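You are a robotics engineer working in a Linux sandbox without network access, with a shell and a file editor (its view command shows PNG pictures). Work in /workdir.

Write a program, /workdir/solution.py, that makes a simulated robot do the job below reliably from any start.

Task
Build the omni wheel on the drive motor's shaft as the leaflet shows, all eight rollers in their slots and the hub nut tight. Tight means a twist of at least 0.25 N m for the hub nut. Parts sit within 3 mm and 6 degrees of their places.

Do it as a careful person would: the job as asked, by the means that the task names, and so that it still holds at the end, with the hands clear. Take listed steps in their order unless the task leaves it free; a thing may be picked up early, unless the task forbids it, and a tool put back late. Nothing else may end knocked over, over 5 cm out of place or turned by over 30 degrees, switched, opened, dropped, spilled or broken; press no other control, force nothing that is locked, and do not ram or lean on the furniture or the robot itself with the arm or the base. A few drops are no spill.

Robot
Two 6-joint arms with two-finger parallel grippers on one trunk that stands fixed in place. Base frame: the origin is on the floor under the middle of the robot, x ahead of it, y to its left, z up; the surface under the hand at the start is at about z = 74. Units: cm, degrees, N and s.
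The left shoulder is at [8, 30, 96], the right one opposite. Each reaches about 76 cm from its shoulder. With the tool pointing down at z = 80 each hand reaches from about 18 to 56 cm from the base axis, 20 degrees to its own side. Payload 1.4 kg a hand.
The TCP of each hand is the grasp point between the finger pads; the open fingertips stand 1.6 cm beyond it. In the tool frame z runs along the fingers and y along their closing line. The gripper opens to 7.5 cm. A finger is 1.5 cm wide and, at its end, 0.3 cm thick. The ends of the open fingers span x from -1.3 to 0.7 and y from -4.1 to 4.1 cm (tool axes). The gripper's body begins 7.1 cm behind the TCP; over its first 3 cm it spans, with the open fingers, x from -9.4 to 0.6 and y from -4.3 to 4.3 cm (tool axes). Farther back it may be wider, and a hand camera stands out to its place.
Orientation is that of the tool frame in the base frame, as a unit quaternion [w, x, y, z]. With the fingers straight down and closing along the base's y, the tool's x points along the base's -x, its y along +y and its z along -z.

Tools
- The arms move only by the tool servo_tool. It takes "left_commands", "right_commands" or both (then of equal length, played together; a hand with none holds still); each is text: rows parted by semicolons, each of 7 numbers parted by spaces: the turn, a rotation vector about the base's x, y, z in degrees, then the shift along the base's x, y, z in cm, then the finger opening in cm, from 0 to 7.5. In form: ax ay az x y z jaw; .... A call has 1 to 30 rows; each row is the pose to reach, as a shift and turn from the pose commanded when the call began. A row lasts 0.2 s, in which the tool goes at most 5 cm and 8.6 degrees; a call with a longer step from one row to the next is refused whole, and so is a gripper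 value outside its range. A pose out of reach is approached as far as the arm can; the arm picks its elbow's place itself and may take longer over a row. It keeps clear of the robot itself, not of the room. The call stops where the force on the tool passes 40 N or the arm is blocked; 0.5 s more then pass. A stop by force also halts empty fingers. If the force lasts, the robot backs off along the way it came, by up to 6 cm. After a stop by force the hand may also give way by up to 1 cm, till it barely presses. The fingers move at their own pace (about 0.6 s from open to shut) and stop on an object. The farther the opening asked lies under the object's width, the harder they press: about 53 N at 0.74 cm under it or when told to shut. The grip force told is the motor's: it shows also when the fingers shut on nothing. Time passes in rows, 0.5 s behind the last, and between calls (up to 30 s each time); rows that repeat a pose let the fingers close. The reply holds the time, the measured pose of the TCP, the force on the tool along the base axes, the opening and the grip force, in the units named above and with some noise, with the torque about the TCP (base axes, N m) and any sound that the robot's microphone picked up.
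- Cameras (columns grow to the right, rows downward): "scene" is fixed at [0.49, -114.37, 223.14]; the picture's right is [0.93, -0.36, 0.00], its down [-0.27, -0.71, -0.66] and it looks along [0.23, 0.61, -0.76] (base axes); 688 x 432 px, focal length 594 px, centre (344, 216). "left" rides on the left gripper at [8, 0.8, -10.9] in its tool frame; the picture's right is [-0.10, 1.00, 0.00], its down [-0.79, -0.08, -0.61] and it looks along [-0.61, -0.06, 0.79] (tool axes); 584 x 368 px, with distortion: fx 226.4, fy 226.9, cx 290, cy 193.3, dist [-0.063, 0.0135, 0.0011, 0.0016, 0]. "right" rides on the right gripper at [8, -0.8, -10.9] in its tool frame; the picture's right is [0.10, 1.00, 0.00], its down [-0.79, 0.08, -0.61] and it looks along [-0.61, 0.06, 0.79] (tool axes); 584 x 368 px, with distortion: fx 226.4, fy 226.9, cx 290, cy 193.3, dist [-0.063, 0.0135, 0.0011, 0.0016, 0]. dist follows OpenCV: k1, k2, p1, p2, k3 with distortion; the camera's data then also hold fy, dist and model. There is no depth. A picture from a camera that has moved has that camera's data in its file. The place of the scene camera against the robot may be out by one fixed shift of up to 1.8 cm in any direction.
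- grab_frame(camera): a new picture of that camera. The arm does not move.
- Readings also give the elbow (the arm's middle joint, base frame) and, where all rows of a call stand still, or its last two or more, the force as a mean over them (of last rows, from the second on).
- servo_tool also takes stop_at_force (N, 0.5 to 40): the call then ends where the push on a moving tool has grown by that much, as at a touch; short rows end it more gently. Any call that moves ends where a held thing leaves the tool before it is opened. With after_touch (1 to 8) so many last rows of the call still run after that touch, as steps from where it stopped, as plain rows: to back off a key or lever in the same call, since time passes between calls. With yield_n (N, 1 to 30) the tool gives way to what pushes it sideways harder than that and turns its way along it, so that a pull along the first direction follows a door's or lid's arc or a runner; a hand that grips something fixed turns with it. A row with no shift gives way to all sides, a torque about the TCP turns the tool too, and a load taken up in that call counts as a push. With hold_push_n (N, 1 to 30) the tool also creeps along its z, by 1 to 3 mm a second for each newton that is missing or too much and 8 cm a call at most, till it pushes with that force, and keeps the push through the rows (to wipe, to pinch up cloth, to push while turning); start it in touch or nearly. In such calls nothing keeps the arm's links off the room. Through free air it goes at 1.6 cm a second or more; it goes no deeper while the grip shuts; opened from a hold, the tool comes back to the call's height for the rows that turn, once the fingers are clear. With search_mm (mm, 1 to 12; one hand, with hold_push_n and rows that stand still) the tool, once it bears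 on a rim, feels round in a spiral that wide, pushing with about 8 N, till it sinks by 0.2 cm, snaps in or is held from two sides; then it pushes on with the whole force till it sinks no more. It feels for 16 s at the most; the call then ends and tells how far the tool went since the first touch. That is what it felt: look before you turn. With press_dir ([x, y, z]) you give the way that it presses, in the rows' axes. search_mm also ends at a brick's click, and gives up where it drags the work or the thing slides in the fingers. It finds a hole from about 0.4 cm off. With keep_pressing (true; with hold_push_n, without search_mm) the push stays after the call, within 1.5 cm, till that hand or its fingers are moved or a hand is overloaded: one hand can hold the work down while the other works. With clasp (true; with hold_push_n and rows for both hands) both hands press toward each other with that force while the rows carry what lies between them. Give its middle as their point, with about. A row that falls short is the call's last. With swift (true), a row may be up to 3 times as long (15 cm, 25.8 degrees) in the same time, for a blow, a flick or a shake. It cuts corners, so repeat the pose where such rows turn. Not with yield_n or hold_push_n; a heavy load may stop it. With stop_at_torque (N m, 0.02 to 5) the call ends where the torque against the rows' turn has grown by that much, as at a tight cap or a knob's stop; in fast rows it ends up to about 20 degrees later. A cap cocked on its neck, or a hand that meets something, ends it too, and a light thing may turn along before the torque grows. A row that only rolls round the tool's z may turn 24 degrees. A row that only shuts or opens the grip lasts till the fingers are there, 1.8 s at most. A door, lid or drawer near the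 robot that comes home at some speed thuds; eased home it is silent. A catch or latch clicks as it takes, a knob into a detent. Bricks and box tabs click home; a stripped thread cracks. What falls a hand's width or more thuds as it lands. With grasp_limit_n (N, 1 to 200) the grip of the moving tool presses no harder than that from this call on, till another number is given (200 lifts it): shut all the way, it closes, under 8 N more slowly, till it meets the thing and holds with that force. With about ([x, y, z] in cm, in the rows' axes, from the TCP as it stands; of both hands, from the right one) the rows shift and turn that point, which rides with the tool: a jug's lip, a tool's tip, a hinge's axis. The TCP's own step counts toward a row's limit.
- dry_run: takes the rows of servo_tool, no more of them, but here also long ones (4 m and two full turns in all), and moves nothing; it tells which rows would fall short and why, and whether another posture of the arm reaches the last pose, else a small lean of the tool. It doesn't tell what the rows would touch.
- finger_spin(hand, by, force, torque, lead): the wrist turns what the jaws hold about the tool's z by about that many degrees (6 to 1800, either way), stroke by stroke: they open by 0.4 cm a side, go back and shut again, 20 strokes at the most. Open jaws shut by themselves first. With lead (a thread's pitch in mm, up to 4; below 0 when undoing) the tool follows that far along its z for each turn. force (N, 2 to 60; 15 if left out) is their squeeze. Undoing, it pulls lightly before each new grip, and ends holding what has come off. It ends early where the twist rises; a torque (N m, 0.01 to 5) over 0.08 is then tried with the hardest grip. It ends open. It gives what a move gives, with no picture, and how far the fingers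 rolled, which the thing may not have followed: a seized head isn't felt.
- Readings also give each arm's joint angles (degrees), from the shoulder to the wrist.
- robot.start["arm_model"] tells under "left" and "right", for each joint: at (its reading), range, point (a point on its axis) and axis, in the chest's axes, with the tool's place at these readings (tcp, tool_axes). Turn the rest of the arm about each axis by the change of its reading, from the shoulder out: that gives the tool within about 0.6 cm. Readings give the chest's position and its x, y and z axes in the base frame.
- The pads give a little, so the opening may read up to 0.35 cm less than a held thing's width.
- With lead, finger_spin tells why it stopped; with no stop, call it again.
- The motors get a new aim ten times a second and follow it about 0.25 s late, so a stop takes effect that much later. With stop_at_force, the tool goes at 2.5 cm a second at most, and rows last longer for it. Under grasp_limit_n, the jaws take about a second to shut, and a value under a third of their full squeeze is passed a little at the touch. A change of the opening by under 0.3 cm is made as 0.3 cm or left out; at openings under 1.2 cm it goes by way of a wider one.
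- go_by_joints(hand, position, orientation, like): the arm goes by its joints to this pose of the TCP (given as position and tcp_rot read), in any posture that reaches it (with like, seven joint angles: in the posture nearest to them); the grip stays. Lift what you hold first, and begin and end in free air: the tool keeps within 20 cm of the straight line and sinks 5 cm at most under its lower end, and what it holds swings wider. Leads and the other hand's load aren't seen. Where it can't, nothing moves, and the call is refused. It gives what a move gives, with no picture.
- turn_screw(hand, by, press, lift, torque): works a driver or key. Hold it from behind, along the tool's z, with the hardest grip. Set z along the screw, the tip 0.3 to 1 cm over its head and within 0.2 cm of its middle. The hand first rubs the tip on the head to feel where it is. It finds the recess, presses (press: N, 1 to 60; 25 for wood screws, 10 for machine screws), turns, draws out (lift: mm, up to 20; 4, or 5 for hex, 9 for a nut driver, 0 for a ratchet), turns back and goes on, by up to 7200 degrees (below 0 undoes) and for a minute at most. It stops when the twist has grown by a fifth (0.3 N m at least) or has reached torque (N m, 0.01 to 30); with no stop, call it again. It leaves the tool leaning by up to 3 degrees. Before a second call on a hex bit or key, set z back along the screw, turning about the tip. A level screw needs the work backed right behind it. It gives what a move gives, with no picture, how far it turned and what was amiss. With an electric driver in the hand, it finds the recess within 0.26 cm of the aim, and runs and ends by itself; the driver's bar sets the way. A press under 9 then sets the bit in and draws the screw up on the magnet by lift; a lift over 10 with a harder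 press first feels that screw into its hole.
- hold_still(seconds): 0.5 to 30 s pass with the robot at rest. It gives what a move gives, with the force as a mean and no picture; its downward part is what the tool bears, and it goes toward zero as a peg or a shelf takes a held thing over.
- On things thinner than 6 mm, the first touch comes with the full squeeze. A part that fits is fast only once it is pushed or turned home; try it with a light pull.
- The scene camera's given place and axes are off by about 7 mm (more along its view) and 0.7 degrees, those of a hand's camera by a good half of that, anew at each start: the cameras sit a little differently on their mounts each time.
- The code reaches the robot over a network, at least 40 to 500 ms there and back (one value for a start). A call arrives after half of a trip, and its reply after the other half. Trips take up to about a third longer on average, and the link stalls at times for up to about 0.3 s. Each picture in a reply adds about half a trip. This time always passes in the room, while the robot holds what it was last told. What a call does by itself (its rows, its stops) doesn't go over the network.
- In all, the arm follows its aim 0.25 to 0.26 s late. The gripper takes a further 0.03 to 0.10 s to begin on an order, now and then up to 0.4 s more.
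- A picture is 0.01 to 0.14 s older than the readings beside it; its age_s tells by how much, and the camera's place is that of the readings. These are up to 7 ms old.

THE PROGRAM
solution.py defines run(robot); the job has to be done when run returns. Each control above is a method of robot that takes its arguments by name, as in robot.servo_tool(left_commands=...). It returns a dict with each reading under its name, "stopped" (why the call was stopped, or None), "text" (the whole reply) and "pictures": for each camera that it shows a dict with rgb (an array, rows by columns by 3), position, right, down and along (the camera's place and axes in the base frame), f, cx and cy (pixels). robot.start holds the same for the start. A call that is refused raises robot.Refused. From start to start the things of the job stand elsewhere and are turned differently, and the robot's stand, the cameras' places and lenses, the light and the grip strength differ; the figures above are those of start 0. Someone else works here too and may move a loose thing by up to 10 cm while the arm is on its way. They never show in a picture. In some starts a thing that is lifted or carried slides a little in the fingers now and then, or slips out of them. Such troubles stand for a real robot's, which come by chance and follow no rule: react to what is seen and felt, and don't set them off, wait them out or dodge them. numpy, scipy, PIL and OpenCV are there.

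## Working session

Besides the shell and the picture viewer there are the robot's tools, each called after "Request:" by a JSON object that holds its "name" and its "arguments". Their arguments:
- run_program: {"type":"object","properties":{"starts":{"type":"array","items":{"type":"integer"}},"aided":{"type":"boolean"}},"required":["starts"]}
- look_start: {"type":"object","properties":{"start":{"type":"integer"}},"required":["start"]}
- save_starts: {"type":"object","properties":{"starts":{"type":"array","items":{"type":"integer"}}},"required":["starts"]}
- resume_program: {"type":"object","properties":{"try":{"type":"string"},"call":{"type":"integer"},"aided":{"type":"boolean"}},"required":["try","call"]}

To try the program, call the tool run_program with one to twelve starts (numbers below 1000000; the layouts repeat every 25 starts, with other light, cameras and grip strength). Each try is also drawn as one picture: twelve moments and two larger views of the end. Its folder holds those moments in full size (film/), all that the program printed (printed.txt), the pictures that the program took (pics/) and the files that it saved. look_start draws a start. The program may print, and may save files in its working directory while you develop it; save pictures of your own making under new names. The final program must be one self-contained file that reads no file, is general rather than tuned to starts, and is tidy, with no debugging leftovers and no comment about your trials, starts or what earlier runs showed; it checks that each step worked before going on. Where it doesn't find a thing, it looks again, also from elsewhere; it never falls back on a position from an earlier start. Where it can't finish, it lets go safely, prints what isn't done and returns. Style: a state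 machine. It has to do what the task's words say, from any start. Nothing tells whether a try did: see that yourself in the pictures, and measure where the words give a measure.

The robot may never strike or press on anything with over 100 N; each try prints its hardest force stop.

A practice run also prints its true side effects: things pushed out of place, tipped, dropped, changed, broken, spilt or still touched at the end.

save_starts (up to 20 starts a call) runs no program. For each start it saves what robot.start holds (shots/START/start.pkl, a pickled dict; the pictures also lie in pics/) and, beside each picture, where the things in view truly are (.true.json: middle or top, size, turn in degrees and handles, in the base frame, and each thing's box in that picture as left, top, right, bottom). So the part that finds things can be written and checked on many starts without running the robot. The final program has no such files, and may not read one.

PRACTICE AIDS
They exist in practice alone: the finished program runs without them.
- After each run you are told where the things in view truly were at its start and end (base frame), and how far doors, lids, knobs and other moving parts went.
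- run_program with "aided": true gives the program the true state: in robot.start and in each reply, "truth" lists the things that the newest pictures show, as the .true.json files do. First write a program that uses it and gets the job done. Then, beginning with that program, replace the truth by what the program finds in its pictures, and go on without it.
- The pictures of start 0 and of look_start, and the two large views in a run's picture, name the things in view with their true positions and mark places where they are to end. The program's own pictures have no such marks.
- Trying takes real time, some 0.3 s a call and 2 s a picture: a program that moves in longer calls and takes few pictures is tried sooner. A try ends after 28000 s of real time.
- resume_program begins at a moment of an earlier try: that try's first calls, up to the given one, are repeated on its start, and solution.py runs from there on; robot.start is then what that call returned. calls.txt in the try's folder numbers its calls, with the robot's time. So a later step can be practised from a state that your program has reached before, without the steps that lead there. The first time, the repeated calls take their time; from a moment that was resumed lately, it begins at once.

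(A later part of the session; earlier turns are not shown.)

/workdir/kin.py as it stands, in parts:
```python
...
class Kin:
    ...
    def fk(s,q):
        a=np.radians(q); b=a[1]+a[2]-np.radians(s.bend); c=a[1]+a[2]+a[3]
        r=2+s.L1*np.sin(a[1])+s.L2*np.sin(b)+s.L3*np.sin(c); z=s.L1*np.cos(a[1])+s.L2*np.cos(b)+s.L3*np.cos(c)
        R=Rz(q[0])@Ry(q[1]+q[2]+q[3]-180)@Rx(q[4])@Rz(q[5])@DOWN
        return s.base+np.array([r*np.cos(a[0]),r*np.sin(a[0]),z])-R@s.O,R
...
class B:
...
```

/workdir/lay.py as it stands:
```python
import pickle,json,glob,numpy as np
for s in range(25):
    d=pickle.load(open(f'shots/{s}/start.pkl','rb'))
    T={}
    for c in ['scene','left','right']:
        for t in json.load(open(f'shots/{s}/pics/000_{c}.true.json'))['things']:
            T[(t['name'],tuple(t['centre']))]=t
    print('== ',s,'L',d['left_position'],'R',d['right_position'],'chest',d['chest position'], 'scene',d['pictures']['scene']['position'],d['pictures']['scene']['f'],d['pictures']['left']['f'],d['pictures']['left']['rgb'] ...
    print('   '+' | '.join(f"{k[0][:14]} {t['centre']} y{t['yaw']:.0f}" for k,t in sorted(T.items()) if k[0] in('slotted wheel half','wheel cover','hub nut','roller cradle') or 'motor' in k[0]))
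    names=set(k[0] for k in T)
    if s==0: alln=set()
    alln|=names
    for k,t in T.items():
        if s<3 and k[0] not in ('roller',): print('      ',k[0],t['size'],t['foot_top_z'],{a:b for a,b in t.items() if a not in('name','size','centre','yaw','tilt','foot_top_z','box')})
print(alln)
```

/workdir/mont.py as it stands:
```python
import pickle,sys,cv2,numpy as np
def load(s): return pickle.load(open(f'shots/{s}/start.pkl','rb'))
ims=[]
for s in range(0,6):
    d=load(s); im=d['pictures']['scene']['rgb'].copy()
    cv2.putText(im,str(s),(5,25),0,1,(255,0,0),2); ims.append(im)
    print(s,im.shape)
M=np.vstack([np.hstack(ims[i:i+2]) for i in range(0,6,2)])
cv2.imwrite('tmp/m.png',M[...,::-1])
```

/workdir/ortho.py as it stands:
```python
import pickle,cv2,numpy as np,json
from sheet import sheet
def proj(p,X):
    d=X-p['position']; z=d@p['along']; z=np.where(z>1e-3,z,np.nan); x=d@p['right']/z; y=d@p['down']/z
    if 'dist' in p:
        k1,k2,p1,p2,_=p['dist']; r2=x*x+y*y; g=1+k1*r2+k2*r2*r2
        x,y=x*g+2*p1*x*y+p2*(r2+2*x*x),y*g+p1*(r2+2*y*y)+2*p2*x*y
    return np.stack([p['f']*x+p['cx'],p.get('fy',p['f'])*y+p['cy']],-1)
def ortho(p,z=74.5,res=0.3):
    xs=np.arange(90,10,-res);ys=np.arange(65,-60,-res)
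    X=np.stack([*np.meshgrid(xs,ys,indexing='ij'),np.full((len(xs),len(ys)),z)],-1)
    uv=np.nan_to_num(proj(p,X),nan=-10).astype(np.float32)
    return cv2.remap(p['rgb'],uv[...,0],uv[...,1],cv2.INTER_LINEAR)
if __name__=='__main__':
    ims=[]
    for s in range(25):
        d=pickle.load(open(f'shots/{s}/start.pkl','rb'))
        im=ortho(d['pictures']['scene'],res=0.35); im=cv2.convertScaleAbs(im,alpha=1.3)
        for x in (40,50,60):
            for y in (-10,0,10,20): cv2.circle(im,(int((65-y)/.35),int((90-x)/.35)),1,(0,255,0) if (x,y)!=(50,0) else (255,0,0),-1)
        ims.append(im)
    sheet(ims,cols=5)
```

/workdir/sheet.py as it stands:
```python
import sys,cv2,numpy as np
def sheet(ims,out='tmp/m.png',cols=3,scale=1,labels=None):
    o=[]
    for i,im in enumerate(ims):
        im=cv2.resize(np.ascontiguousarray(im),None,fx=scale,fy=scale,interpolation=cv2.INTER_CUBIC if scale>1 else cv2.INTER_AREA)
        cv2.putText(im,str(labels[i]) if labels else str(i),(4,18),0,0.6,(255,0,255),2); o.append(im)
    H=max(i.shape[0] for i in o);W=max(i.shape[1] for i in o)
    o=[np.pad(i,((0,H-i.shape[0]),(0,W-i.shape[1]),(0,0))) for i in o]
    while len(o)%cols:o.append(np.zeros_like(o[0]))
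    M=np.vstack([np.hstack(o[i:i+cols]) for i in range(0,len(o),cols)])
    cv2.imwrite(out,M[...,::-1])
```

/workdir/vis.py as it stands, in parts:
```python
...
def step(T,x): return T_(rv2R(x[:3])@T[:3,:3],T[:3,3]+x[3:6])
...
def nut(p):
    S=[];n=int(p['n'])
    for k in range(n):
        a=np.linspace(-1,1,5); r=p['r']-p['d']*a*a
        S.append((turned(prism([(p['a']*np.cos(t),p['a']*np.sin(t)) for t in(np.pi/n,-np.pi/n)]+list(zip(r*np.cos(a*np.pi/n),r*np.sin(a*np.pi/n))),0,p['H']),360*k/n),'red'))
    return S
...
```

View /workdir/tmp/m.png

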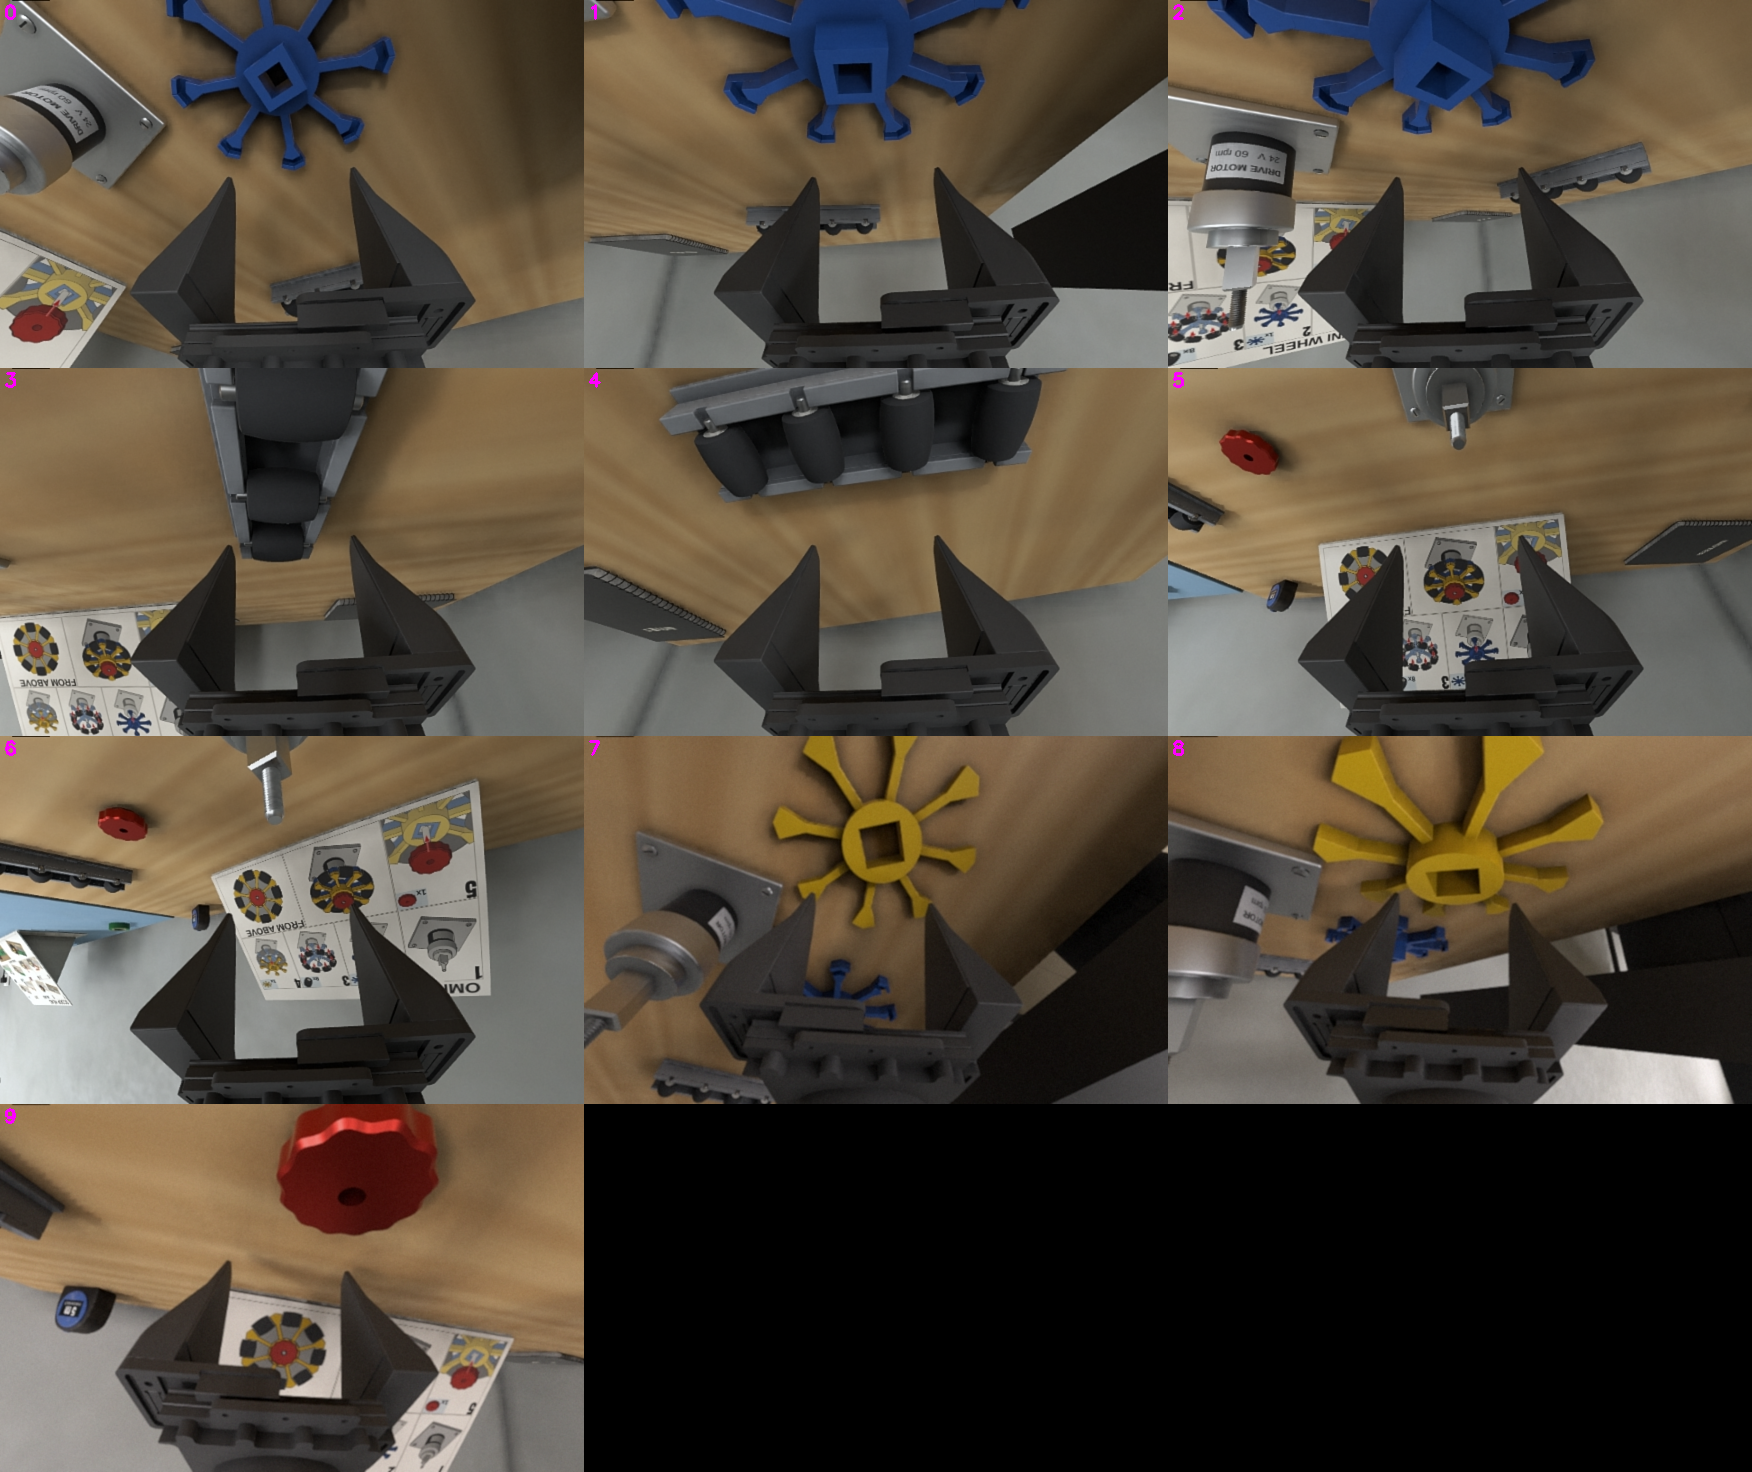

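```bash
mkdir -p /workdir/src /workdir/old && cd /workdir && mv cal*.py lay.py mont.py ortho.py old/ && cp kin.py vis.py old/
cat > src/a_head.py <<'E'
"""Builds the omni wheel on the motor shaft: slotted half, eight rollers, cover, hub nut.

Everything is found with the hand cameras by fitting the parts' outlines to the pictures.
A survey calibrates both arms; every grasp and insertion is then corrected from a close look.
Units are cm, degrees and newtons; poses are 4x4 matrices, often stacked in arrays.
"""
from itertools import product

import cv2
import numpy as np
from scipy.ndimage import gaussian_filter1d, map_coordinates
from scipy.optimize import linear_sum_assignment
from scipy.spatial import ConvexHull
from scipy.spatial.transform import Rotation

TABLE = 74.0
BENCH = np.array([[21.0, -54.0], [73.0, 64.0]])   # the part of the table top that is searched


class Setback(Exception):
    """A step did not work; the state machine looks at things afresh and goes on."""


# ---------------------------------------------------------------- rigid geometry

def rot(axis, degrees):
    """Turn about axis 0, 1 or 2."""
    a = np.radians(degrees)
    T = np.tile(np.eye(4), np.shape(a) + (1, 1))
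    i, j = (axis + 1) % 3, (axis + 2) % 3
    T[..., i, i] = T[..., j, j] = np.cos(a)
    T[..., j, i] = np.sin(a)
    T[..., i, j] = -np.sin(a)
    return T


def shift(x, y=0.0, z=0.0):
    v = np.stack(np.broadcast_arrays(x, y, z), -1)
    T = np.tile(np.eye(4), v.shape[:-1] + (1, 1))
    T[..., :3, 3] = v
    return T


def frame(R, p):
    T = shift(*p)
    T[:3, :3] = R
    return T


def inv(T):
    return np.linalg.inv(T)


def carry(T, points):
    """The points (n x 3) of a frame, as seen from outside it."""
    return np.asarray(points, float) @ np.swapaxes(T[..., :3, :3], -1, -2) + (
        T[..., None, :3, 3] if np.ndim(points) > 1 else T[..., :3, 3])


def norm(v):
    return np.linalg.norm(v, axis=-1)


def unit(v):
    return v / np.maximum(norm(v), 1e-9)[..., None]


def gap(A, B):
    """Turn vector and shift that take pose B to pose A."""
    R = A[..., :3, :3] @ np.swapaxes(B[..., :3, :3], -1, -2)
    turn = Rotation.from_matrix(R.reshape(-1, 3, 3)).as_rotvec(degrees=True)
    return np.concatenate([turn.reshape(R.shape[:-1]), A[..., :3, 3] - B[..., :3, 3]], -1)


def nudge(T, step):
    """The inverse of gap: pose T turned about its own origin and shifted."""
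    R = Rotation.from_rotvec(np.array(step[:3], float), degrees=True).as_matrix()
    return frame(R @ T[:3, :3], T[:3, 3] + step[3:6])


def heading(T):
    return np.degrees(np.arctan2(T[..., 1, 0], T[..., 0, 0]))


def tilt(T):
    return np.degrees(np.arccos(np.clip(T[..., 2, 2], -1, 1)))


def level(T, height):
    """Pose T set upright at the given height."""
    return shift(T[0, 3], T[1, 3], height) @ rot(2, heading(T))


def wrap(angle, period=360.0):
    return (angle + period / 2) % period - period / 2


DOWN = rot(1, 180.0)
E
cat > src/d_arm.py <<'E'


# ---------------------------------------------------------------- arms

class Arm:
    """One arm: its kinematics, the error of its readings, and moves that allow for friction."""

    UPPER, FORE, WRIST = 26.4, np.hypot(24.5, 6.0), 7.4
    BEND = np.degrees(np.arctan2(6.0, 24.5))
    WRIST_TO_TCP = shift(4.4, 0, 16.63)
    LOW = np.array([-100.0, -40.0, 27.0, -86.0, -80.0, -115.0])
    HIGH = np.array([100.0, 100.0, 160.0, 86.0, 80.0, 115.0])
    FRICTION = np.array([0.25, 1.05, 0.42, 0.6, 0.55, 0.5])   # half of each joint's dead band
    LEVER = np.array([0.9, 0.9, 0.6, 0.4, 0.3, 0.15])         # cm at the tool for each degree

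    def __init__(self, robot, name):
        self.robot, self.name = robot, name
        self.side = 1 if name == 'left' else -1
        self.base = np.array([6.0, 30.0 * self.side, 96.0])
        self.error = np.zeros(12)             # offsets of the joints, the base and the tool
        self.sag = np.array([0, -0.3, 0, 0, 0, 0])
        self.held = None
        self.gain = np.ones(3)
        self.take_readings(robot.start)
        self.aim, self.jaw = self.q.copy(), 7.5
        self.given_mount = inv(self.forward(self.q)) @ View(robot.start['pictures'][name]).pose
        self.mount = self.given_mount

    def forward(self, q):
        a = np.moveaxis(q, -1, 0)
        return (shift(*self.base) @ rot(2, a[0]) @ shift(2.0) @ rot(1, a[1]) @ shift(0, 0, self.UPPER)
                @ rot(1, a[2] - self.BEND) @ shift(0, 0, self.FORE) @ rot(1, a[3] + self.BEND)
                @ shift(0, 0, self.WRIST) @ DOWN @ rot(0, a[4]) @ rot(2, a[5]) @ DOWN @ self.WRIST_TO_TCP)

    def backward(self, T):
        """Joint angles for a pose; a pose out of reach gives an elbow beyond its limit."""
        T = T @ inv(self.WRIST_TO_TCP)
        x, y, z = np.moveaxis(T[..., :3, 3] - self.base, -1, 0)
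        azimuth = np.arctan2(y, x)
        M = rot(2, -np.degrees(azimuth)) @ T @ DOWN
        pitch = np.arctan2(M[..., 0, 2], M[..., 2, 2])
        r, z = np.hypot(x, y) - 2 + self.WRIST * np.sin(pitch), z + self.WRIST * np.cos(pitch)
        c = (r * r + z * z - self.UPPER ** 2 - self.FORE ** 2) / (2 * self.UPPER * self.FORE)
        e = np.arccos(np.clip(c, -1, 1))
        shoulder = np.arctan2(r, z) - np.arctan2(self.FORE * np.sin(e), self.UPPER + self.FORE * np.cos(e))
        elbow = e + np.radians(self.BEND)
        return np.degrees(np.stack([azimuth, shoulder, elbow, np.pi + pitch - shoulder - elbow,
                                    np.arcsin(np.clip(-M[..., 1, 2], -1, 1)),
                                    np.arctan2(M[..., 1, 0], M[..., 1, 1])], -1))

    def true_pose(self, q, error=None):
        e = self.error if error is None else error
        return shift(*e[6:9]) @ self.forward(q + e[:6]) @ shift(*e[9:])

    def joints(self, T):
        """The readings at which the tool truly has pose T."""
        e = self.error
        return self.backward(shift(*-e[6:9]) @ T @ shift(*-e[9:])) - e[:6]

    def room(self, q):
        """Degrees left to the nearest joint limit."""
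        return np.minimum(q - self.LOW, self.HIGH - q).min(-1)

    @property
    def pose(self):
        return self.true_pose(self.q)

    def take_readings(self, reply):
        w, x, y, z = reply[self.name + '_tcp_rot']
        R = Rotation.from_quat([x, y, z, w]).as_matrix()
        self.q = self.backward(frame(R, reply[self.name + '_position']))
        self.width = reply[self.name + '_width']
        self.squeeze = reply[self.name + '_gripper_force']
        self.force = np.array(reply[self.name + '_wrist_force'])
        self.torque = np.array(reply[self.name + '_torque'])
        if self.held:
            self.held.pose = self.pose @ self.held.grip

    def play(self, aims, rest=0, **options):
        """Sends joint aims as rows, then rests on the last; tells whether all of them ran."""
        aims = list(aims) + [aims[-1]] * rest
        for first in range(0, len(aims), 30):
            batch = np.array(aims[first:first + 30])
            rows = gap(self.forward(batch), self.forward(self.aim))
            text = ';'.join(' '.join('%.3f' % v for v in (*row, self.jaw)) for row in rows)
            reply = self.robot.servo_tool(**{self.name + '_commands': text}, **options)
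            self.take_readings(reply)
            if reply['stopped']:
                self.aim = self.q + self.sag
                return False
            self.aim = batch[-1]
        return True

    def between(self, start, end, stride):
        """Joint aims from start to end, no more than stride cm apart."""
        poses = self.forward(np.linspace(start, end, 9))
        steps = gap(poses[1:], poses[:-1])
        count = 8 * max(norm(steps[:, 3:]).max() / stride, norm(steps[:, :3]).max() / min(2.5 * stride, 7.5))
        return list(np.linspace(start, end, int(count) + 2)[1:])

    def lead(self, start, end):
        """The aim that brings the joints from start to rest at end."""
        return end + self.sag + self.FRICTION * np.clip((end - start) * self.LEVER / 0.02, -1, 1)

    def sweep(self, waypoints, stride=3.5, rest=3, **options):
        """Runs through the waypoints without feedback."""
        aims, q = [self.aim], self.q
        for waypoint in waypoints:
            aims += self.between(aims[-1], self.lead(q, waypoint), stride)
            q = waypoint
        return self.play(aims[1:], rest, **options)

    def settle(self, T, tolerance=0.06, tries=6):
        """Brings the tool to pose T in free air, learning how far the joints trail their aims."""
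        goal = self.joints(T)
        for _ in range(tries):
            miss = gap(T, self.pose)
            if norm(miss[3:]) < tolerance and norm(miss[:3]) < 0.3 + 5 * tolerance:
                return True
            way = np.sign(goal - self.q) * (np.abs(goal - self.q) * self.LEVER > 0.4 * tolerance)
            aim = np.where(way != 0, goal + self.sag + way * self.FRICTION, self.aim)
            if not self.play(self.between(self.aim, aim, 1.0), 3):
                return False
            self.sag = np.where(way != 0, np.clip(aim - self.q - way * self.FRICTION, -2.5, 2.5), self.sag)
        return False

    def snap(self):
        view = View(self.robot.grab_frame(camera=self.name)['pictures'][self.name], self.gain)
        self.q = view.q = self.backward(view.pose @ inv(self.given_mount))
        view.pose = self.pose @ self.mount
        if self.held:
            self.held.pose = self.pose @ self.held.grip
        return view
E
cat > src/c_view.py <<'E'


# ---------------------------------------------------------------- pictures

class View:
    """A hand camera's picture with its lens and its pose."""

    def __init__(self, picture, gain=1.0):
        self.rgb = (picture['rgb'] * gain).astype(np.float32)
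        self.focal = np.array([picture['f'], picture.get('fy', picture['f'])])
        self.centre = np.array([picture['cx'], picture['cy']])
        self.dist = np.array(picture.get('dist', np.zeros(5)), float)
        axes = np.array([picture['right'], picture['down'], picture['along']]).T
        self.pose = frame(Rotation.from_matrix(axes).as_matrix(), picture['position'])
E
cat > build.sh <<'E'
#!/bin/sh
cd /workdir && cat src/*.py > omni.py
E
chmod +x build.sh; ./build.sh
cat > solution.py <<'E'
import sys,pickle
sys.path.insert(0,'/workdir')
from omni import *
np.set_printoptions(precision=2,suppress=True,linewidth=200)
def run(robot):
    arms=[Arm(robot,h) for h in('left','right')]; log=[]
    def at(a,az,r,z,pitch,roll=0): return a.joints(shift(6,30*a.side,0)@rot(2,az*a.side)@shift(r,0,z)@rot(1,-pitch)@rot(2,roll*a.side)@DOWN)
    for a in arms:
        T=a.pose.copy(); T[2,3]=max(T[2,3],98); a.sweep([a.joints(T),at(a,45,25,100,0)])
    for a in arms:
        for p in[(15,26,100,0),(-35,26,100,0),(-25,38,98,5),(8,38,98,5)]:
            q=at(a,*p); a.sweep([q]); r=robot.grab_frame(camera=a.name)['pictures'][a.name]; log.append((a.name,r,a.width)); print(q,a.q-q)
        a.sweep([at(a,45,25,100,0)])
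    pickle.dump((robot.start,log),open('log.pkl','wb'))
    a=arms[0]; rng=np.random.default_rng(0)
    op=a.play
    for k in range(6):
        q=at(a,rng.uniform(-20,20),rng.uniform(40,54),93,30,rng.uniform(-40,40)); a.play=op; a.sweep([q]); T=a.true_pose(q)
        for d in([0,0,0],[0,0,-1],[.2,0,-1],[0,.2,-1],[0,.2,-2]):
            G=shift(*d)@T; errs=[]
            def pl(*x,**kw):
                r=op(*x,**kw); errs.append(round(float(norm(gap(G,a.pose)[3:]))*10,1)); return r
            a.play=pl; ok=a.settle(G,0.04,8); print(d,ok,errs,a.sag)
E
python -c "
from omni import *
import pickle,kin
class R: start=pickle.load(open('shots/3/start.pkl','rb'))
a=Arm(R,'left');K=kin.Kin('left');q=np.array([10,30,70,40,20,-50.]);print(a.forward(q),K.fk(q),a.backward(a.forward(q)),a.given_mount)
"
```

```text
[[ -0.77577664   0.33385386   0.53545514  55.931939  ]
 [  0.59416075   0.67220824   0.44171154  47.79607127]
 [ -0.21247025   0.66081592  -0.71984631 101.94289469]
 [  0.           0.           0.           1.        ]] (array([ 55.931939  ,  47.79607127, 101.94289469]), array([[-0.77577664,  0.33385386,  0.53545514],
       [ 0.59416075,  0.67220824,  0.44171154],
       [-0.21247025,  0.66081592, -0.71984631]])) [ 10.  30.  70.  40.  20. -50.] [[-9.57452815e-02 -7.86675435e-01 -6.09897205e-01  7.98484922e+00]
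 [ 9.95405668e-01 -7.60556250e-02 -5.81643984e-02  6.97694246e-01]
 [-6.29609716e-04 -6.12664102e-01  7.90343155e-01 -1.09474246e+01]
 [ 0.00000000e+00  0.00000000e+00  0.00000000e+00  1.00000000e+00]]
```

Request:
{"name": "run_program", "arguments": {"starts": [0]}}

```text
start 0: the program ran to its end; ended at 434 s after 251 calls; force stops 0; side effects: none; picture: runs/009_start0/film.png
truly, at the start (base frame, cm): slotted wheel half middle [33.3, 2.2, 75.4], turned 32.0 degrees; wheel cover middle [40.1, -18.3, 74.9], turned 173.0 degrees; roller middle [53.7, 25.2, 76.1], turned -68.0 degrees; roller middle [58.0, 27.0, 76.1], turned -68.0 degrees; roller middle [62.2, 28.7, 76.1], turned -68.0 degrees; roller middle [66.5, 30.5, 76.1], turned -68.0 degrees; roller middle [41.7, -32.3, 76.1], turned -110.0 degrees; roller middle [46.0, -33.9, 76.1], turned -110.0 degrees; roller middle [50.4, -35.5, 76.1], turned -110.0 degrees; roller middle [54.7, -37.1, 76.1], turned -110.0 degrees; hub nut middle [56.4, -16.0, 74.9], turned 150.0 degrees; roller cradle middle [48.2, -34.8, 75.1], turned -110.0 degrees; roller cradle middle [60.1, 27.9, 75.1], turned -68.0 degrees
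truly, at the end (base frame, cm): slotted wheel half middle [33.3, 2.2, 75.4], turned 32.0 degrees; wheel cover middle [40.1, -18.3, 74.9], turned 173.0 degrees; roller middle [53.7, 25.2, 76.1], turned -68.0 degrees; roller middle [58.0, 27.0, 76.1], turned -68.0 degrees; roller middle [62.2, 28.7, 76.1], turned -68.0 degrees; roller middle [66.5, 30.5, 76.1], turned -68.0 degrees; roller middle [41.7, -32.3, 76.1], turned -110.0 degrees; roller middle [46.0, -33.9, 76.1], turned -110.0 degrees; roller middle [50.4, -35.5, 76.1], turned -110.0 degrees; roller middle [54.7, -37.1, 76.1], turned -110.0 degrees; hub nut middle [56.4, -16.0, 74.9], turned 150.0 degrees; roller cradle middle [60.1, 27.9, 75.1], turned -68.0 degrees; roller cradle middle [48.2, -34.8, 75.1], turned -110.0 degrees; wheel leaflet middle [78.6, -13.1, 87.3], turned -86.0 degrees; notebook middle [85.5, 41.0, 74.6], turned -8.0 degrees
, 1.3, 1.8, 2.2] [ 0.14 -0.41 -0.32 -0.11  0.12 -0.16]
[0, 0.2, -2] False [8.3, 2.7, 4.2, 2.2, 1.5, 1.9, 1.8, 1.7] [-0.   -0.06  0.15  0.09  0.09 -0.12]
[0, 0, 0] False [1.1, 1.8, 2.3, 2.6, 2.6, 3.0, 2.6, 1.9] [ 0.09 -0.34 -0.37 -0.09 -0.24 -0.05]
[0, 0, -1] True [6.4, 1.9, 3.0, 0.4] [ 0.02  0.   -0.2  -0.14 -0.27 -0.12]
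[0.2, 0, -1] False [2.2, 2.0, 1.8, 1.5, 1.8, 1.5, 1.7, 1.6] [ 0.06  0.09  0.2  -0.31 -0.13 -0.12]
[0, 0.2, -1] False [3.9, 2.5, 1.3, 1.6, 2.2, 2.9, 1.9, 3.6] [ 0.13 -0.68  0.3  -0.47 -0.18 -0.12]
[0, 0.2, -2] False [1.9, 1.5, 1.5, 1.6, 1.7, 1.6, 1.8, 1.8] [ 0.21  0.34 -0.37 -0.11 -0.13 -0.12]
[0, 0, 0] False [4.8, 2.9, 4.0, 2.5, 1.9, 1.0, 0.6, 2.3] [ 0.07 -0.45  0.55 -0.46 -0.14 -0.12]
[0, 0, -1] False [2.2, 2.2, 1.3, 2.6, 1.5, 2.3, 1.4, 2.1] [ 0.19 -0.85  0.95 -0.59 -0.06 -0.17]
[0.2, 0, -1] False [2.2, 2.7, 2.6, 2.2, 3.8, 1.9, 3.1, 2.1] [ 0.12  0.07 -0.49  0.1  -0.21 -0.08]
[0, 0.2, -1] False [1.6, 1.4, 1.1, 1.1, 2.5, 2.5, 2.7, 3.2] [ 0.07  0.05 -0.02 -0.39  0.02 -0.17]
[0, 0.2, -2] False [2.5, 1.4, 1.8, 2.9, 3.0, 1.6, 1.6, 2.8] [ 0.1  -0.38  0.53 -0.36  0.01 -0.14]
[0, 0, 0] False [3.0, 1.4, 3.5, 1.9, 1.9, 2.0, 1.9, 2.9] [ 0.02  0.02  0.34 -0.39  0.14 -0.21]
[0, 0, -1] False [2.7, 1.4, 0.8, 1.1, 1.8, 1.9, 2.7, 3.3] [ 0.08  0.13  0.4  -0.43  0.17 -0.21]
[0.2, 0, -1] False [3.9, 1.4, 2.4, 1.4, 3.2, 2.9, 1.9, 1.4] [ 0.04 -0.34 -0.32  0.16 -0.01 -0.31]
[0, 0.2, -1] False [2.0, 0.8, 0.5, 3.0, 4.3, 5.9, 3.9, 1.7] [ 0.19  0.02 -0.17 -0.24 -0.01 -0.33]
[0, 0.2, -2] False [6.2, 2.2, 3.5, 3.4, 4.5, 2.7, 2.9, 2.8] [-0.02 -0.31  0.55 -0.73 -0.03 -0.15]
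[0, 0, 0] True [1.1, 0.4] [ 0.05 -0.3   0.31 -0.07 -0.03  0.15]
[0, 0, -1] False [2.1, 3.7, 0.8, 1.3, 1.7, 2.3, 1.2, 2.2] [ 0.24 -0.19  0.18 -0.53 -0.06 -0.11]
[0.2, 0, -1] False [4.1, 1.7, 0.9, 3.2, 0.8, 1.3, 0.9, 1.6] [ 0.02 -0.25  0.24 -0.35 -0.36 -0.14]
[0, 0.2, -1] True [1.5, 1.4, 0.2] [ 0.15 -0.31  0.65 -0.36 -0.41 -0.13]
[0, 0.2, -2] False [1.6, 6.0, 1.1, 1.7, 1.5, 1.2, 2.3, 0.5] [ 0.14 -0.15 -0.08  0.11 -0.12 -0.25]
[0, 0, 0] False [2.5, 3.1, 1.1, 2.4, 1.9, 2.4, 1.9, 0.9] [ 0.15  0.13 -0.1  -0.26 -0.2   0.02]
[0, 0, -1] False [4.0, 1.9, 2.8, 4.2, 1.7, 2.4, 1.6, 2.2] [ 0.23 -0.41  0.58 -0.24 -0.12 -0.04]
[0.2, 0, -1] False [2.7, 1.4, 2.0, 3.7, 1.9, 3.2, 2.0, 1.3] [ 0.19  0.05  0.4  -0.03 -0.07 -0.05]
[0, 0.2, -1] False [4.4, 3.5, 1.0, 2.6, 3.2, 3.9, 3.4, 3.0] [-0.07 -0.01  0.95 -0.59 -0.14 -0.07]
[0, 0.2, -2] False [2.1, 1.9, 1.5, 2.4, 2.2, 2.0, 1.3, 1.7] [ 0.02  0.02 -0.31 -0.3  -0.06 -0.05]
```

```bash
cd /workdir && cat > solution.py <<'E'
import sys,pickle
sys.path.insert(0,'/workdir')
from omni import *
np.set_printoptions(precision=2,suppress=True,linewidth=200)
def run(robot):
    a=Arm(robot,'left'); out={}
    def at(a,az,r,z,pitch,roll=0): return a.joints(shift(6,30*a.side,0)@rot(2,az*a.side)@shift(r,0,z)@rot(1,-pitch)@rot(2,roll*a.side)@DOWN)
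    T=a.pose.copy(); T[2,3]=max(T[2,3],98); a.sweep([a.joints(T),at(a,0,48,90,25)])
    w=np.array([.6,1.3,.8,1,1,1])
    rec=[]
    for d in [.08]*35+[-.08]*50+[.08]*35:
        a.play([a.aim+d*w],2); rec.append((a.aim.copy(),a.q.copy(),a.force,a.torque))
    out['stair']=rec; rec=[]
    for d in [-.6]*8+[.6]*8+[-1.2]*4+[1.2]*4:
        a.play([a.aim+d*w],3); rec.append((a.aim.copy(),a.q.copy(),a.force,a.torque))
    out['big']=rec; rec=[]
    for d in [-1.2]*5+[1.2]*5:
        a.play(np.linspace(a.aim,a.aim+d*w,13)[1:],3); rec.append((a.aim.copy(),a.q.copy(),a.force,a.torque))
    out['slow']=rec; rec=[]
    rng=np.random.default_rng(0); c=a.aim.copy()
    for k in range(14):
        g=c+rng.normal(size=6)*.4; F=np.array([.3,1.2,.5,.7,.65,.6])
        a.play([g+F*s*m for m in np.linspace(1.9,1.0,7) for s in(1,1,-1,-1)]+[g,g]); rec.append((a.aim.copy(),a.q.copy(),a.force,a.torque))
    out['dither']=rec
    pickle.dump(out,open('rec.pkl','wb'))
E
```

```text
(no output)
```

Request:
{"name": "run_program", "arguments": {"starts": [0]}}

```text
start 0: the program crashed; ended at 239 s after 156 calls; force stops 0; side effects: none; picture: runs/010_start0/film.png
truly, at the start (base frame, cm): slotted wheel half middle [33.3, 2.2, 75.4], turned 32.0 degrees; wheel cover middle [40.1, -18.3, 74.9], turned 173.0 degrees; roller middle [53.7, 25.2, 76.1], turned -68.0 degrees; roller middle [58.0, 27.0, 76.1], turned -68.0 degrees; roller middle [62.2, 28.7, 76.1], turned -68.0 degrees; roller middle [66.5, 30.5, 76.1], turned -68.0 degrees; roller middle [41.7, -32.3, 76.1], turned -110.0 degrees; roller middle [46.0, -33.9, 76.1], turned -110.0 degrees; roller middle [50.4, -35.5, 76.1], turned -110.0 degrees; roller middle [54.7, -37.1, 76.1], turned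 -110.0 degrees; hub nut middle [56.4, -16.0, 74.9], turned 150.0 degrees; roller cradle middle [48.2, -34.8, 75.1], turned -110.0 degrees; roller cradle middle [60.1, 27.9, 75.1], turned -68.0 degrees
truly, at the end (base frame, cm): slotted wheel half middle [33.3, 2.2, 75.4], turned 32.0 degrees; wheel cover middle [40.1, -18.3, 74.9], turned 173.0 degrees; roller middle [53.7, 25.2, 76.1], turned -68.0 degrees; roller middle [58.0, 27.0, 76.1], turned -68.0 degrees; roller middle [62.2, 28.7, 76.1], turned -68.0 degrees; roller middle [66.5, 30.5, 76.1], turned -68.0 degrees; roller middle [41.7, -32.3, 76.1], turned -110.0 degrees; roller middle [46.0, -33.9, 76.1], turned -110.0 degrees; roller middle [50.4, -35.5, 76.1], turned -110.0 degrees; roller middle [54.7, -37.1, 76.1], turned -110.0 degrees; hub nut middle [56.4, -16.0, 74.9], turned 150.0 degrees; roller cradle middle [60.1, 27.9, 75.1], turned -68.0 degrees; notebook middle [85.5, 41.0, 74.6], turned -8.0 degrees; roller cradle middle [48.2, -34.8, 75.1], turned -110.0 degrees
Traceback (most recent call last):
  File "solution.py", line 23, in run
    a.play([g+F*s*m for m in np.linspace(1.9,1.0,7) for s in(1,1,-1,-1)]+[g,g]); rec.append((a.aim.copy(),a.q.copy(),a.force,a.torque))
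    ~~~~~~^^^^^^^^^^^^^^^^^^^^^^^^^^^^^^^^^^^^^^^^^^^^^^^^^^^^^^^^^^^^^^^^^^^^^
  File "/workdir/omni.py", line 198, in play
    reply = self.robot.servo_tool(**{self.name + '_commands': text}, **options)
Refused: row 3 steps farther than a row can; nothing moved
```

```bash
cd /workdir && python -c "import matplotlib; print(matplotlib.__version__)"; cat > tmp/pl.py <<'E'
import pickle,numpy as np,cv2,glob
np.set_printoptions(precision=2,suppress=True,linewidth=200)
o=pickle.load(open(sorted(glob.glob('runs/*/rec.pkl'))[-1],'rb'))
im=np.full((900,1500,3),255,np.uint8)
A=np.array([r[0] for k in('stair','big','slow') for r in o[k]]);Q=np.array([r[1] for k in('stair','big','slow') for r in o[k]])
for j in range(6):
    x0,y0=(j%2)*750,(j//2)*300+150; m=Q[:120,j].mean()
    cv2.line(im,(x0,y0),(x0+740,y0),(200,200,200))
    for v in(-1,1): cv2.line(im,(x0,y0+v*60),(x0+740,y0+v*60),(230,230,230))
    for i in range(len(A)):
        cv2.circle(im,(x0+int(i*4.7)+5,y0-int((A[i,j]-Q[i,j])*60)),2,(255,0,0),-1)
        if i<120: cv2.circle(im,(x0+int(i*4.7)+5,y0-int((Q[i,j]-m)*60)),2,(0,0,255),-1)
cv2.imwrite('tmp/m.png',im)
D=np.array([r[0]-r[1] for r in o['dither']]);print(D,D.std(0))
E
python tmp/pl.py
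```

```text
Traceback (most recent call last):
  File "<string>", line 1, in <module>
    import matplotlib; print(matplotlib.__version__)
    ^^^^^^^^^^^^^^^^^
ModuleNotFoundError: No module named 'matplotlib'
Traceback (most recent call last):
  File "/workdir/tmp/pl.py", line 5, in <module>
    A=np.array([r[0] for k in('stair','big','slow') for r in o[k]]);Q=np.array([r[1] for k in('stair','big','slow') for r in o[k]])
                                                             ~^^^
TypeError: list indices must be integers or slices, not str
```

View /workdir/tmp/m.png

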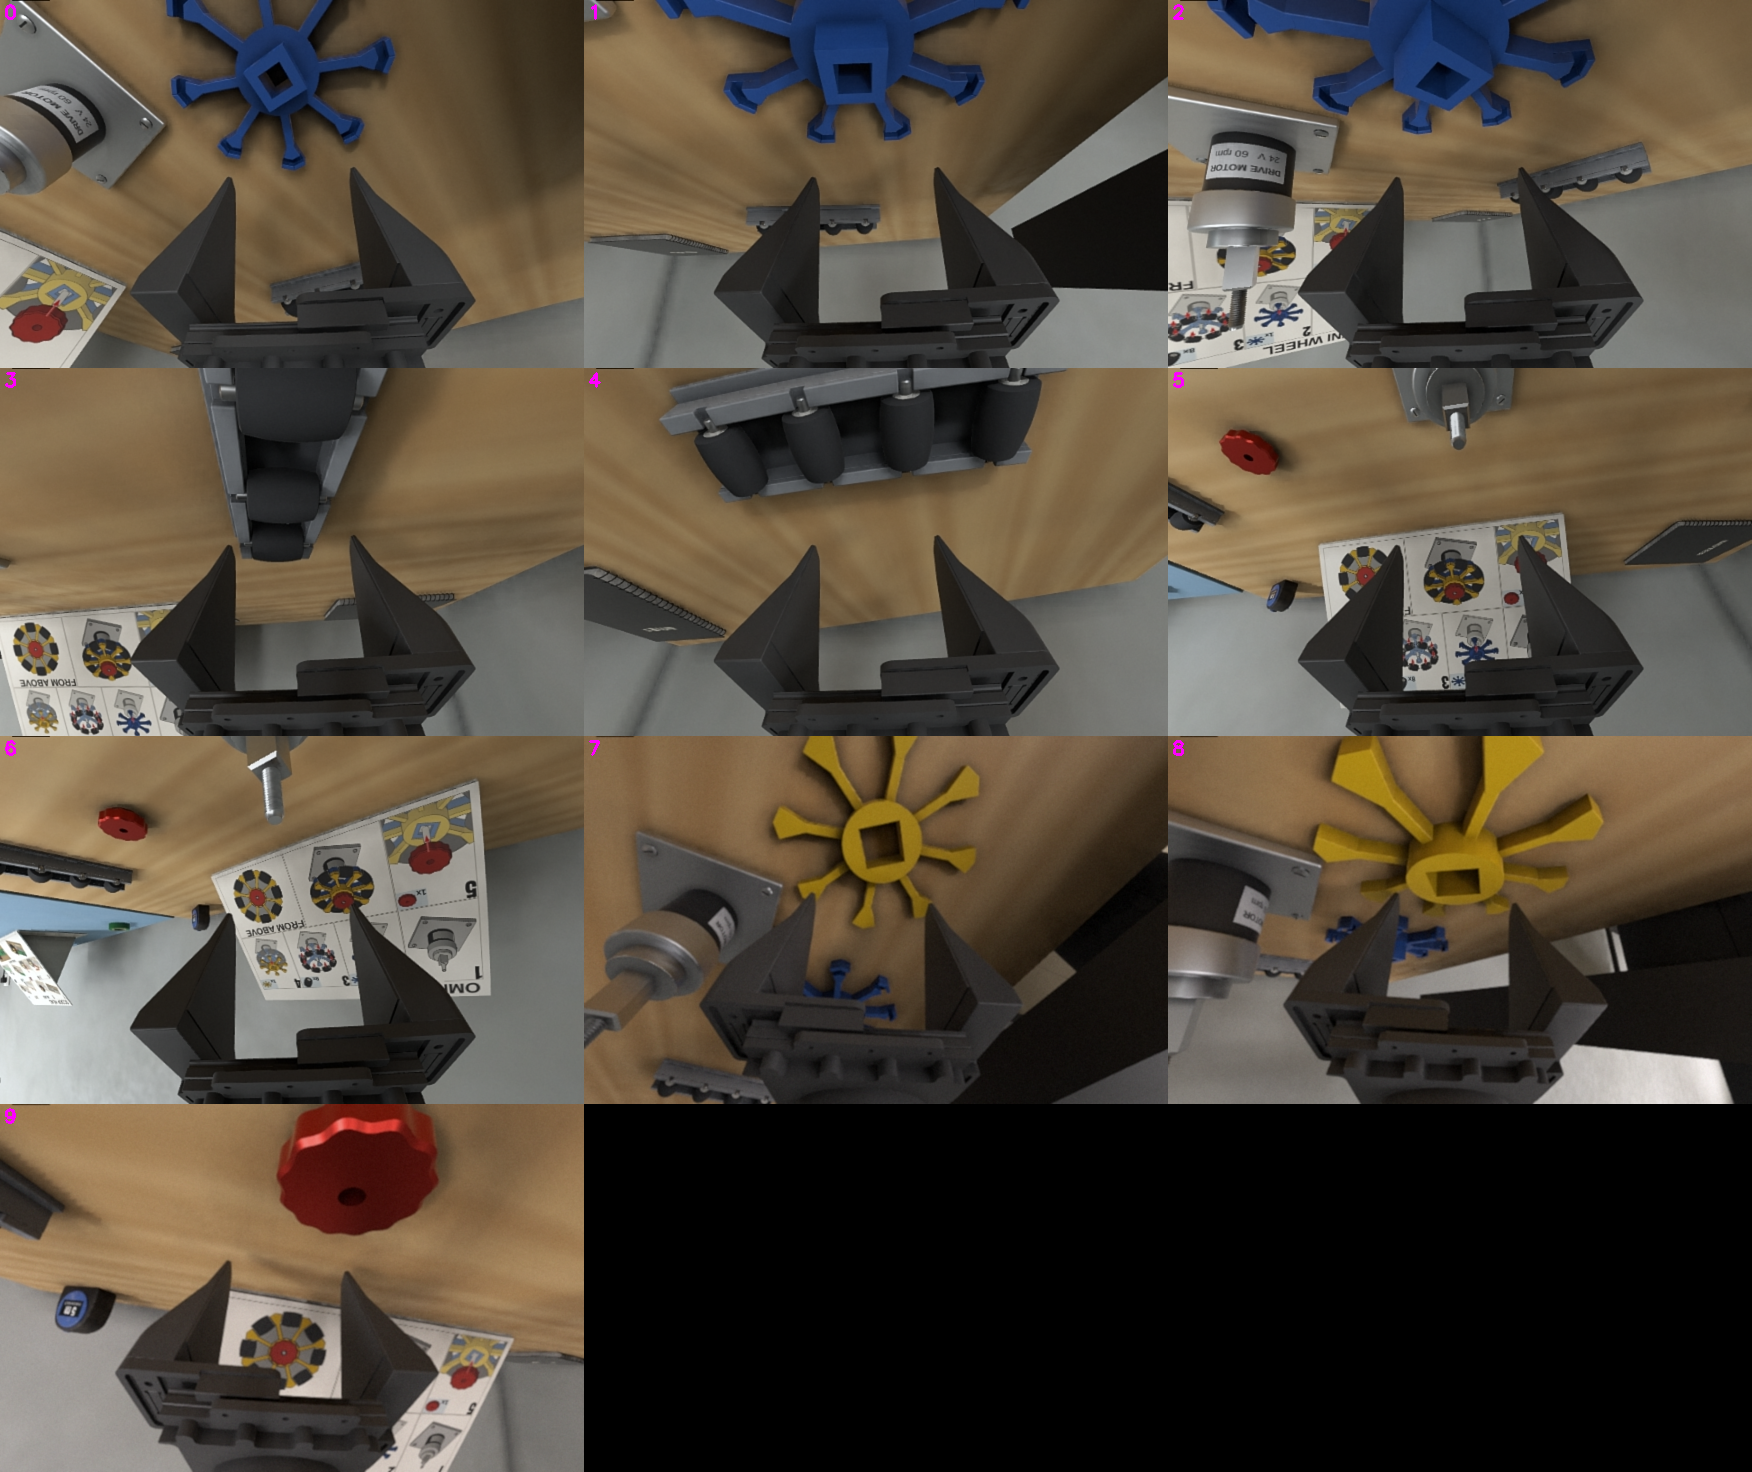

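```bash
cd /workdir && sed -i 's/F=np.array(\[.3,1.2,.5,.7,.65,.6\])/F=np.array([.3,1.2,-.5,-.7,.65,.6])/; s/np.linspace(1.9,1.0,7)/np.linspace(1.6,1.0,7)/' solution.py
```

```text
(no output)
```

Request:
{"name": "run_program", "arguments": {"starts": [0]}}

```text
start 0: the program ran to its end; ended at 333 s after 169 calls; force stops 0; side effects: none; picture: runs/011_start0/film.png
truly, at the start (base frame, cm): slotted wheel half middle [33.3, 2.2, 75.4], turned 32.0 degrees; wheel cover middle [40.1, -18.3, 74.9], turned 173.0 degrees; roller middle [53.7, 25.2, 76.1], turned -68.0 degrees; roller middle [58.0, 27.0, 76.1], turned -68.0 degrees; roller middle [62.2, 28.7, 76.1], turned -68.0 degrees; roller middle [66.5, 30.5, 76.1], turned -68.0 degrees; roller middle [41.7, -32.3, 76.1], turned -110.0 degrees; roller middle [46.0, -33.9, 76.1], turned -110.0 degrees; roller middle [50.4, -35.5, 76.1], turned -110.0 degrees; roller middle [54.7, -37.1, 76.1], turned -110.0 degrees; hub nut middle [56.4, -16.0, 74.9], turned 150.0 degrees; roller cradle middle [48.2, -34.8, 75.1], turned -110.0 degrees; roller cradle middle [60.1, 27.9, 75.1], turned -68.0 degrees
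truly, at the end (base frame, cm): slotted wheel half middle [33.3, 2.2, 75.4], turned 32.0 degrees; wheel cover middle [40.1, -18.3, 74.9], turned 173.0 degrees; roller middle [53.7, 25.2, 76.1], turned -68.0 degrees; roller middle [58.0, 27.0, 76.1], turned -68.0 degrees; roller middle [62.2, 28.7, 76.1], turned -68.0 degrees; roller middle [66.5, 30.5, 76.1], turned -68.0 degrees; roller middle [41.7, -32.3, 76.1], turned -110.0 degrees; roller middle [46.0, -33.9, 76.1], turned -110.0 degrees; roller middle [50.4, -35.5, 76.1], turned -110.0 degrees; roller middle [54.7, -37.1, 76.1], turned -110.0 degrees; hub nut middle [56.4, -16.0, 74.9], turned 150.0 degrees; roller cradle middle [60.1, 27.9, 75.1], turned -68.0 degrees; notebook middle [85.5, 41.0, 74.6], turned -8.0 degrees; roller cradle middle [48.2, -34.8, 75.1], turned -110.0 degrees
```

```bash
cd /workdir && python tmp/pl.py
```

```text
[[-0.1  -0.08 -0.   -0.18  0.14  0.23]
 [-0.16 -0.25  0.19 -0.39  0.21  0.15]
 [-0.16 -0.3  -0.13 -0.02  0.08 -0.01]
 [-0.21 -0.15 -0.26 -0.01  0.11  0.1 ]
 [-0.13 -0.19 -0.2   0.08  0.11  0.18]
 [-0.19 -0.2  -0.1  -0.14  0.11  0.05]
 [-0.13 -0.15 -0.28  0.08  0.18  0.13]
 [-0.08 -0.07 -0.34  0.19  0.07  0.1 ]
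 [-0.08 -0.24 -0.33 -0.2   0.08  0.12]
 [-0.1  -0.31 -0.19  0.02  0.06  0.05]
 [-0.13  0.12 -0.36  0.    0.23  0.07]
 [-0.18 -0.21 -0.04 -0.23  0.22  0.13]
 [-0.16 -0.33 -0.24  0.02  0.11  0.18]
 [-0.16 -0.24 -0.15 -0.2   0.03 -0.05]] [0.04 0.11 0.15 0.15 0.06 0.07]
```

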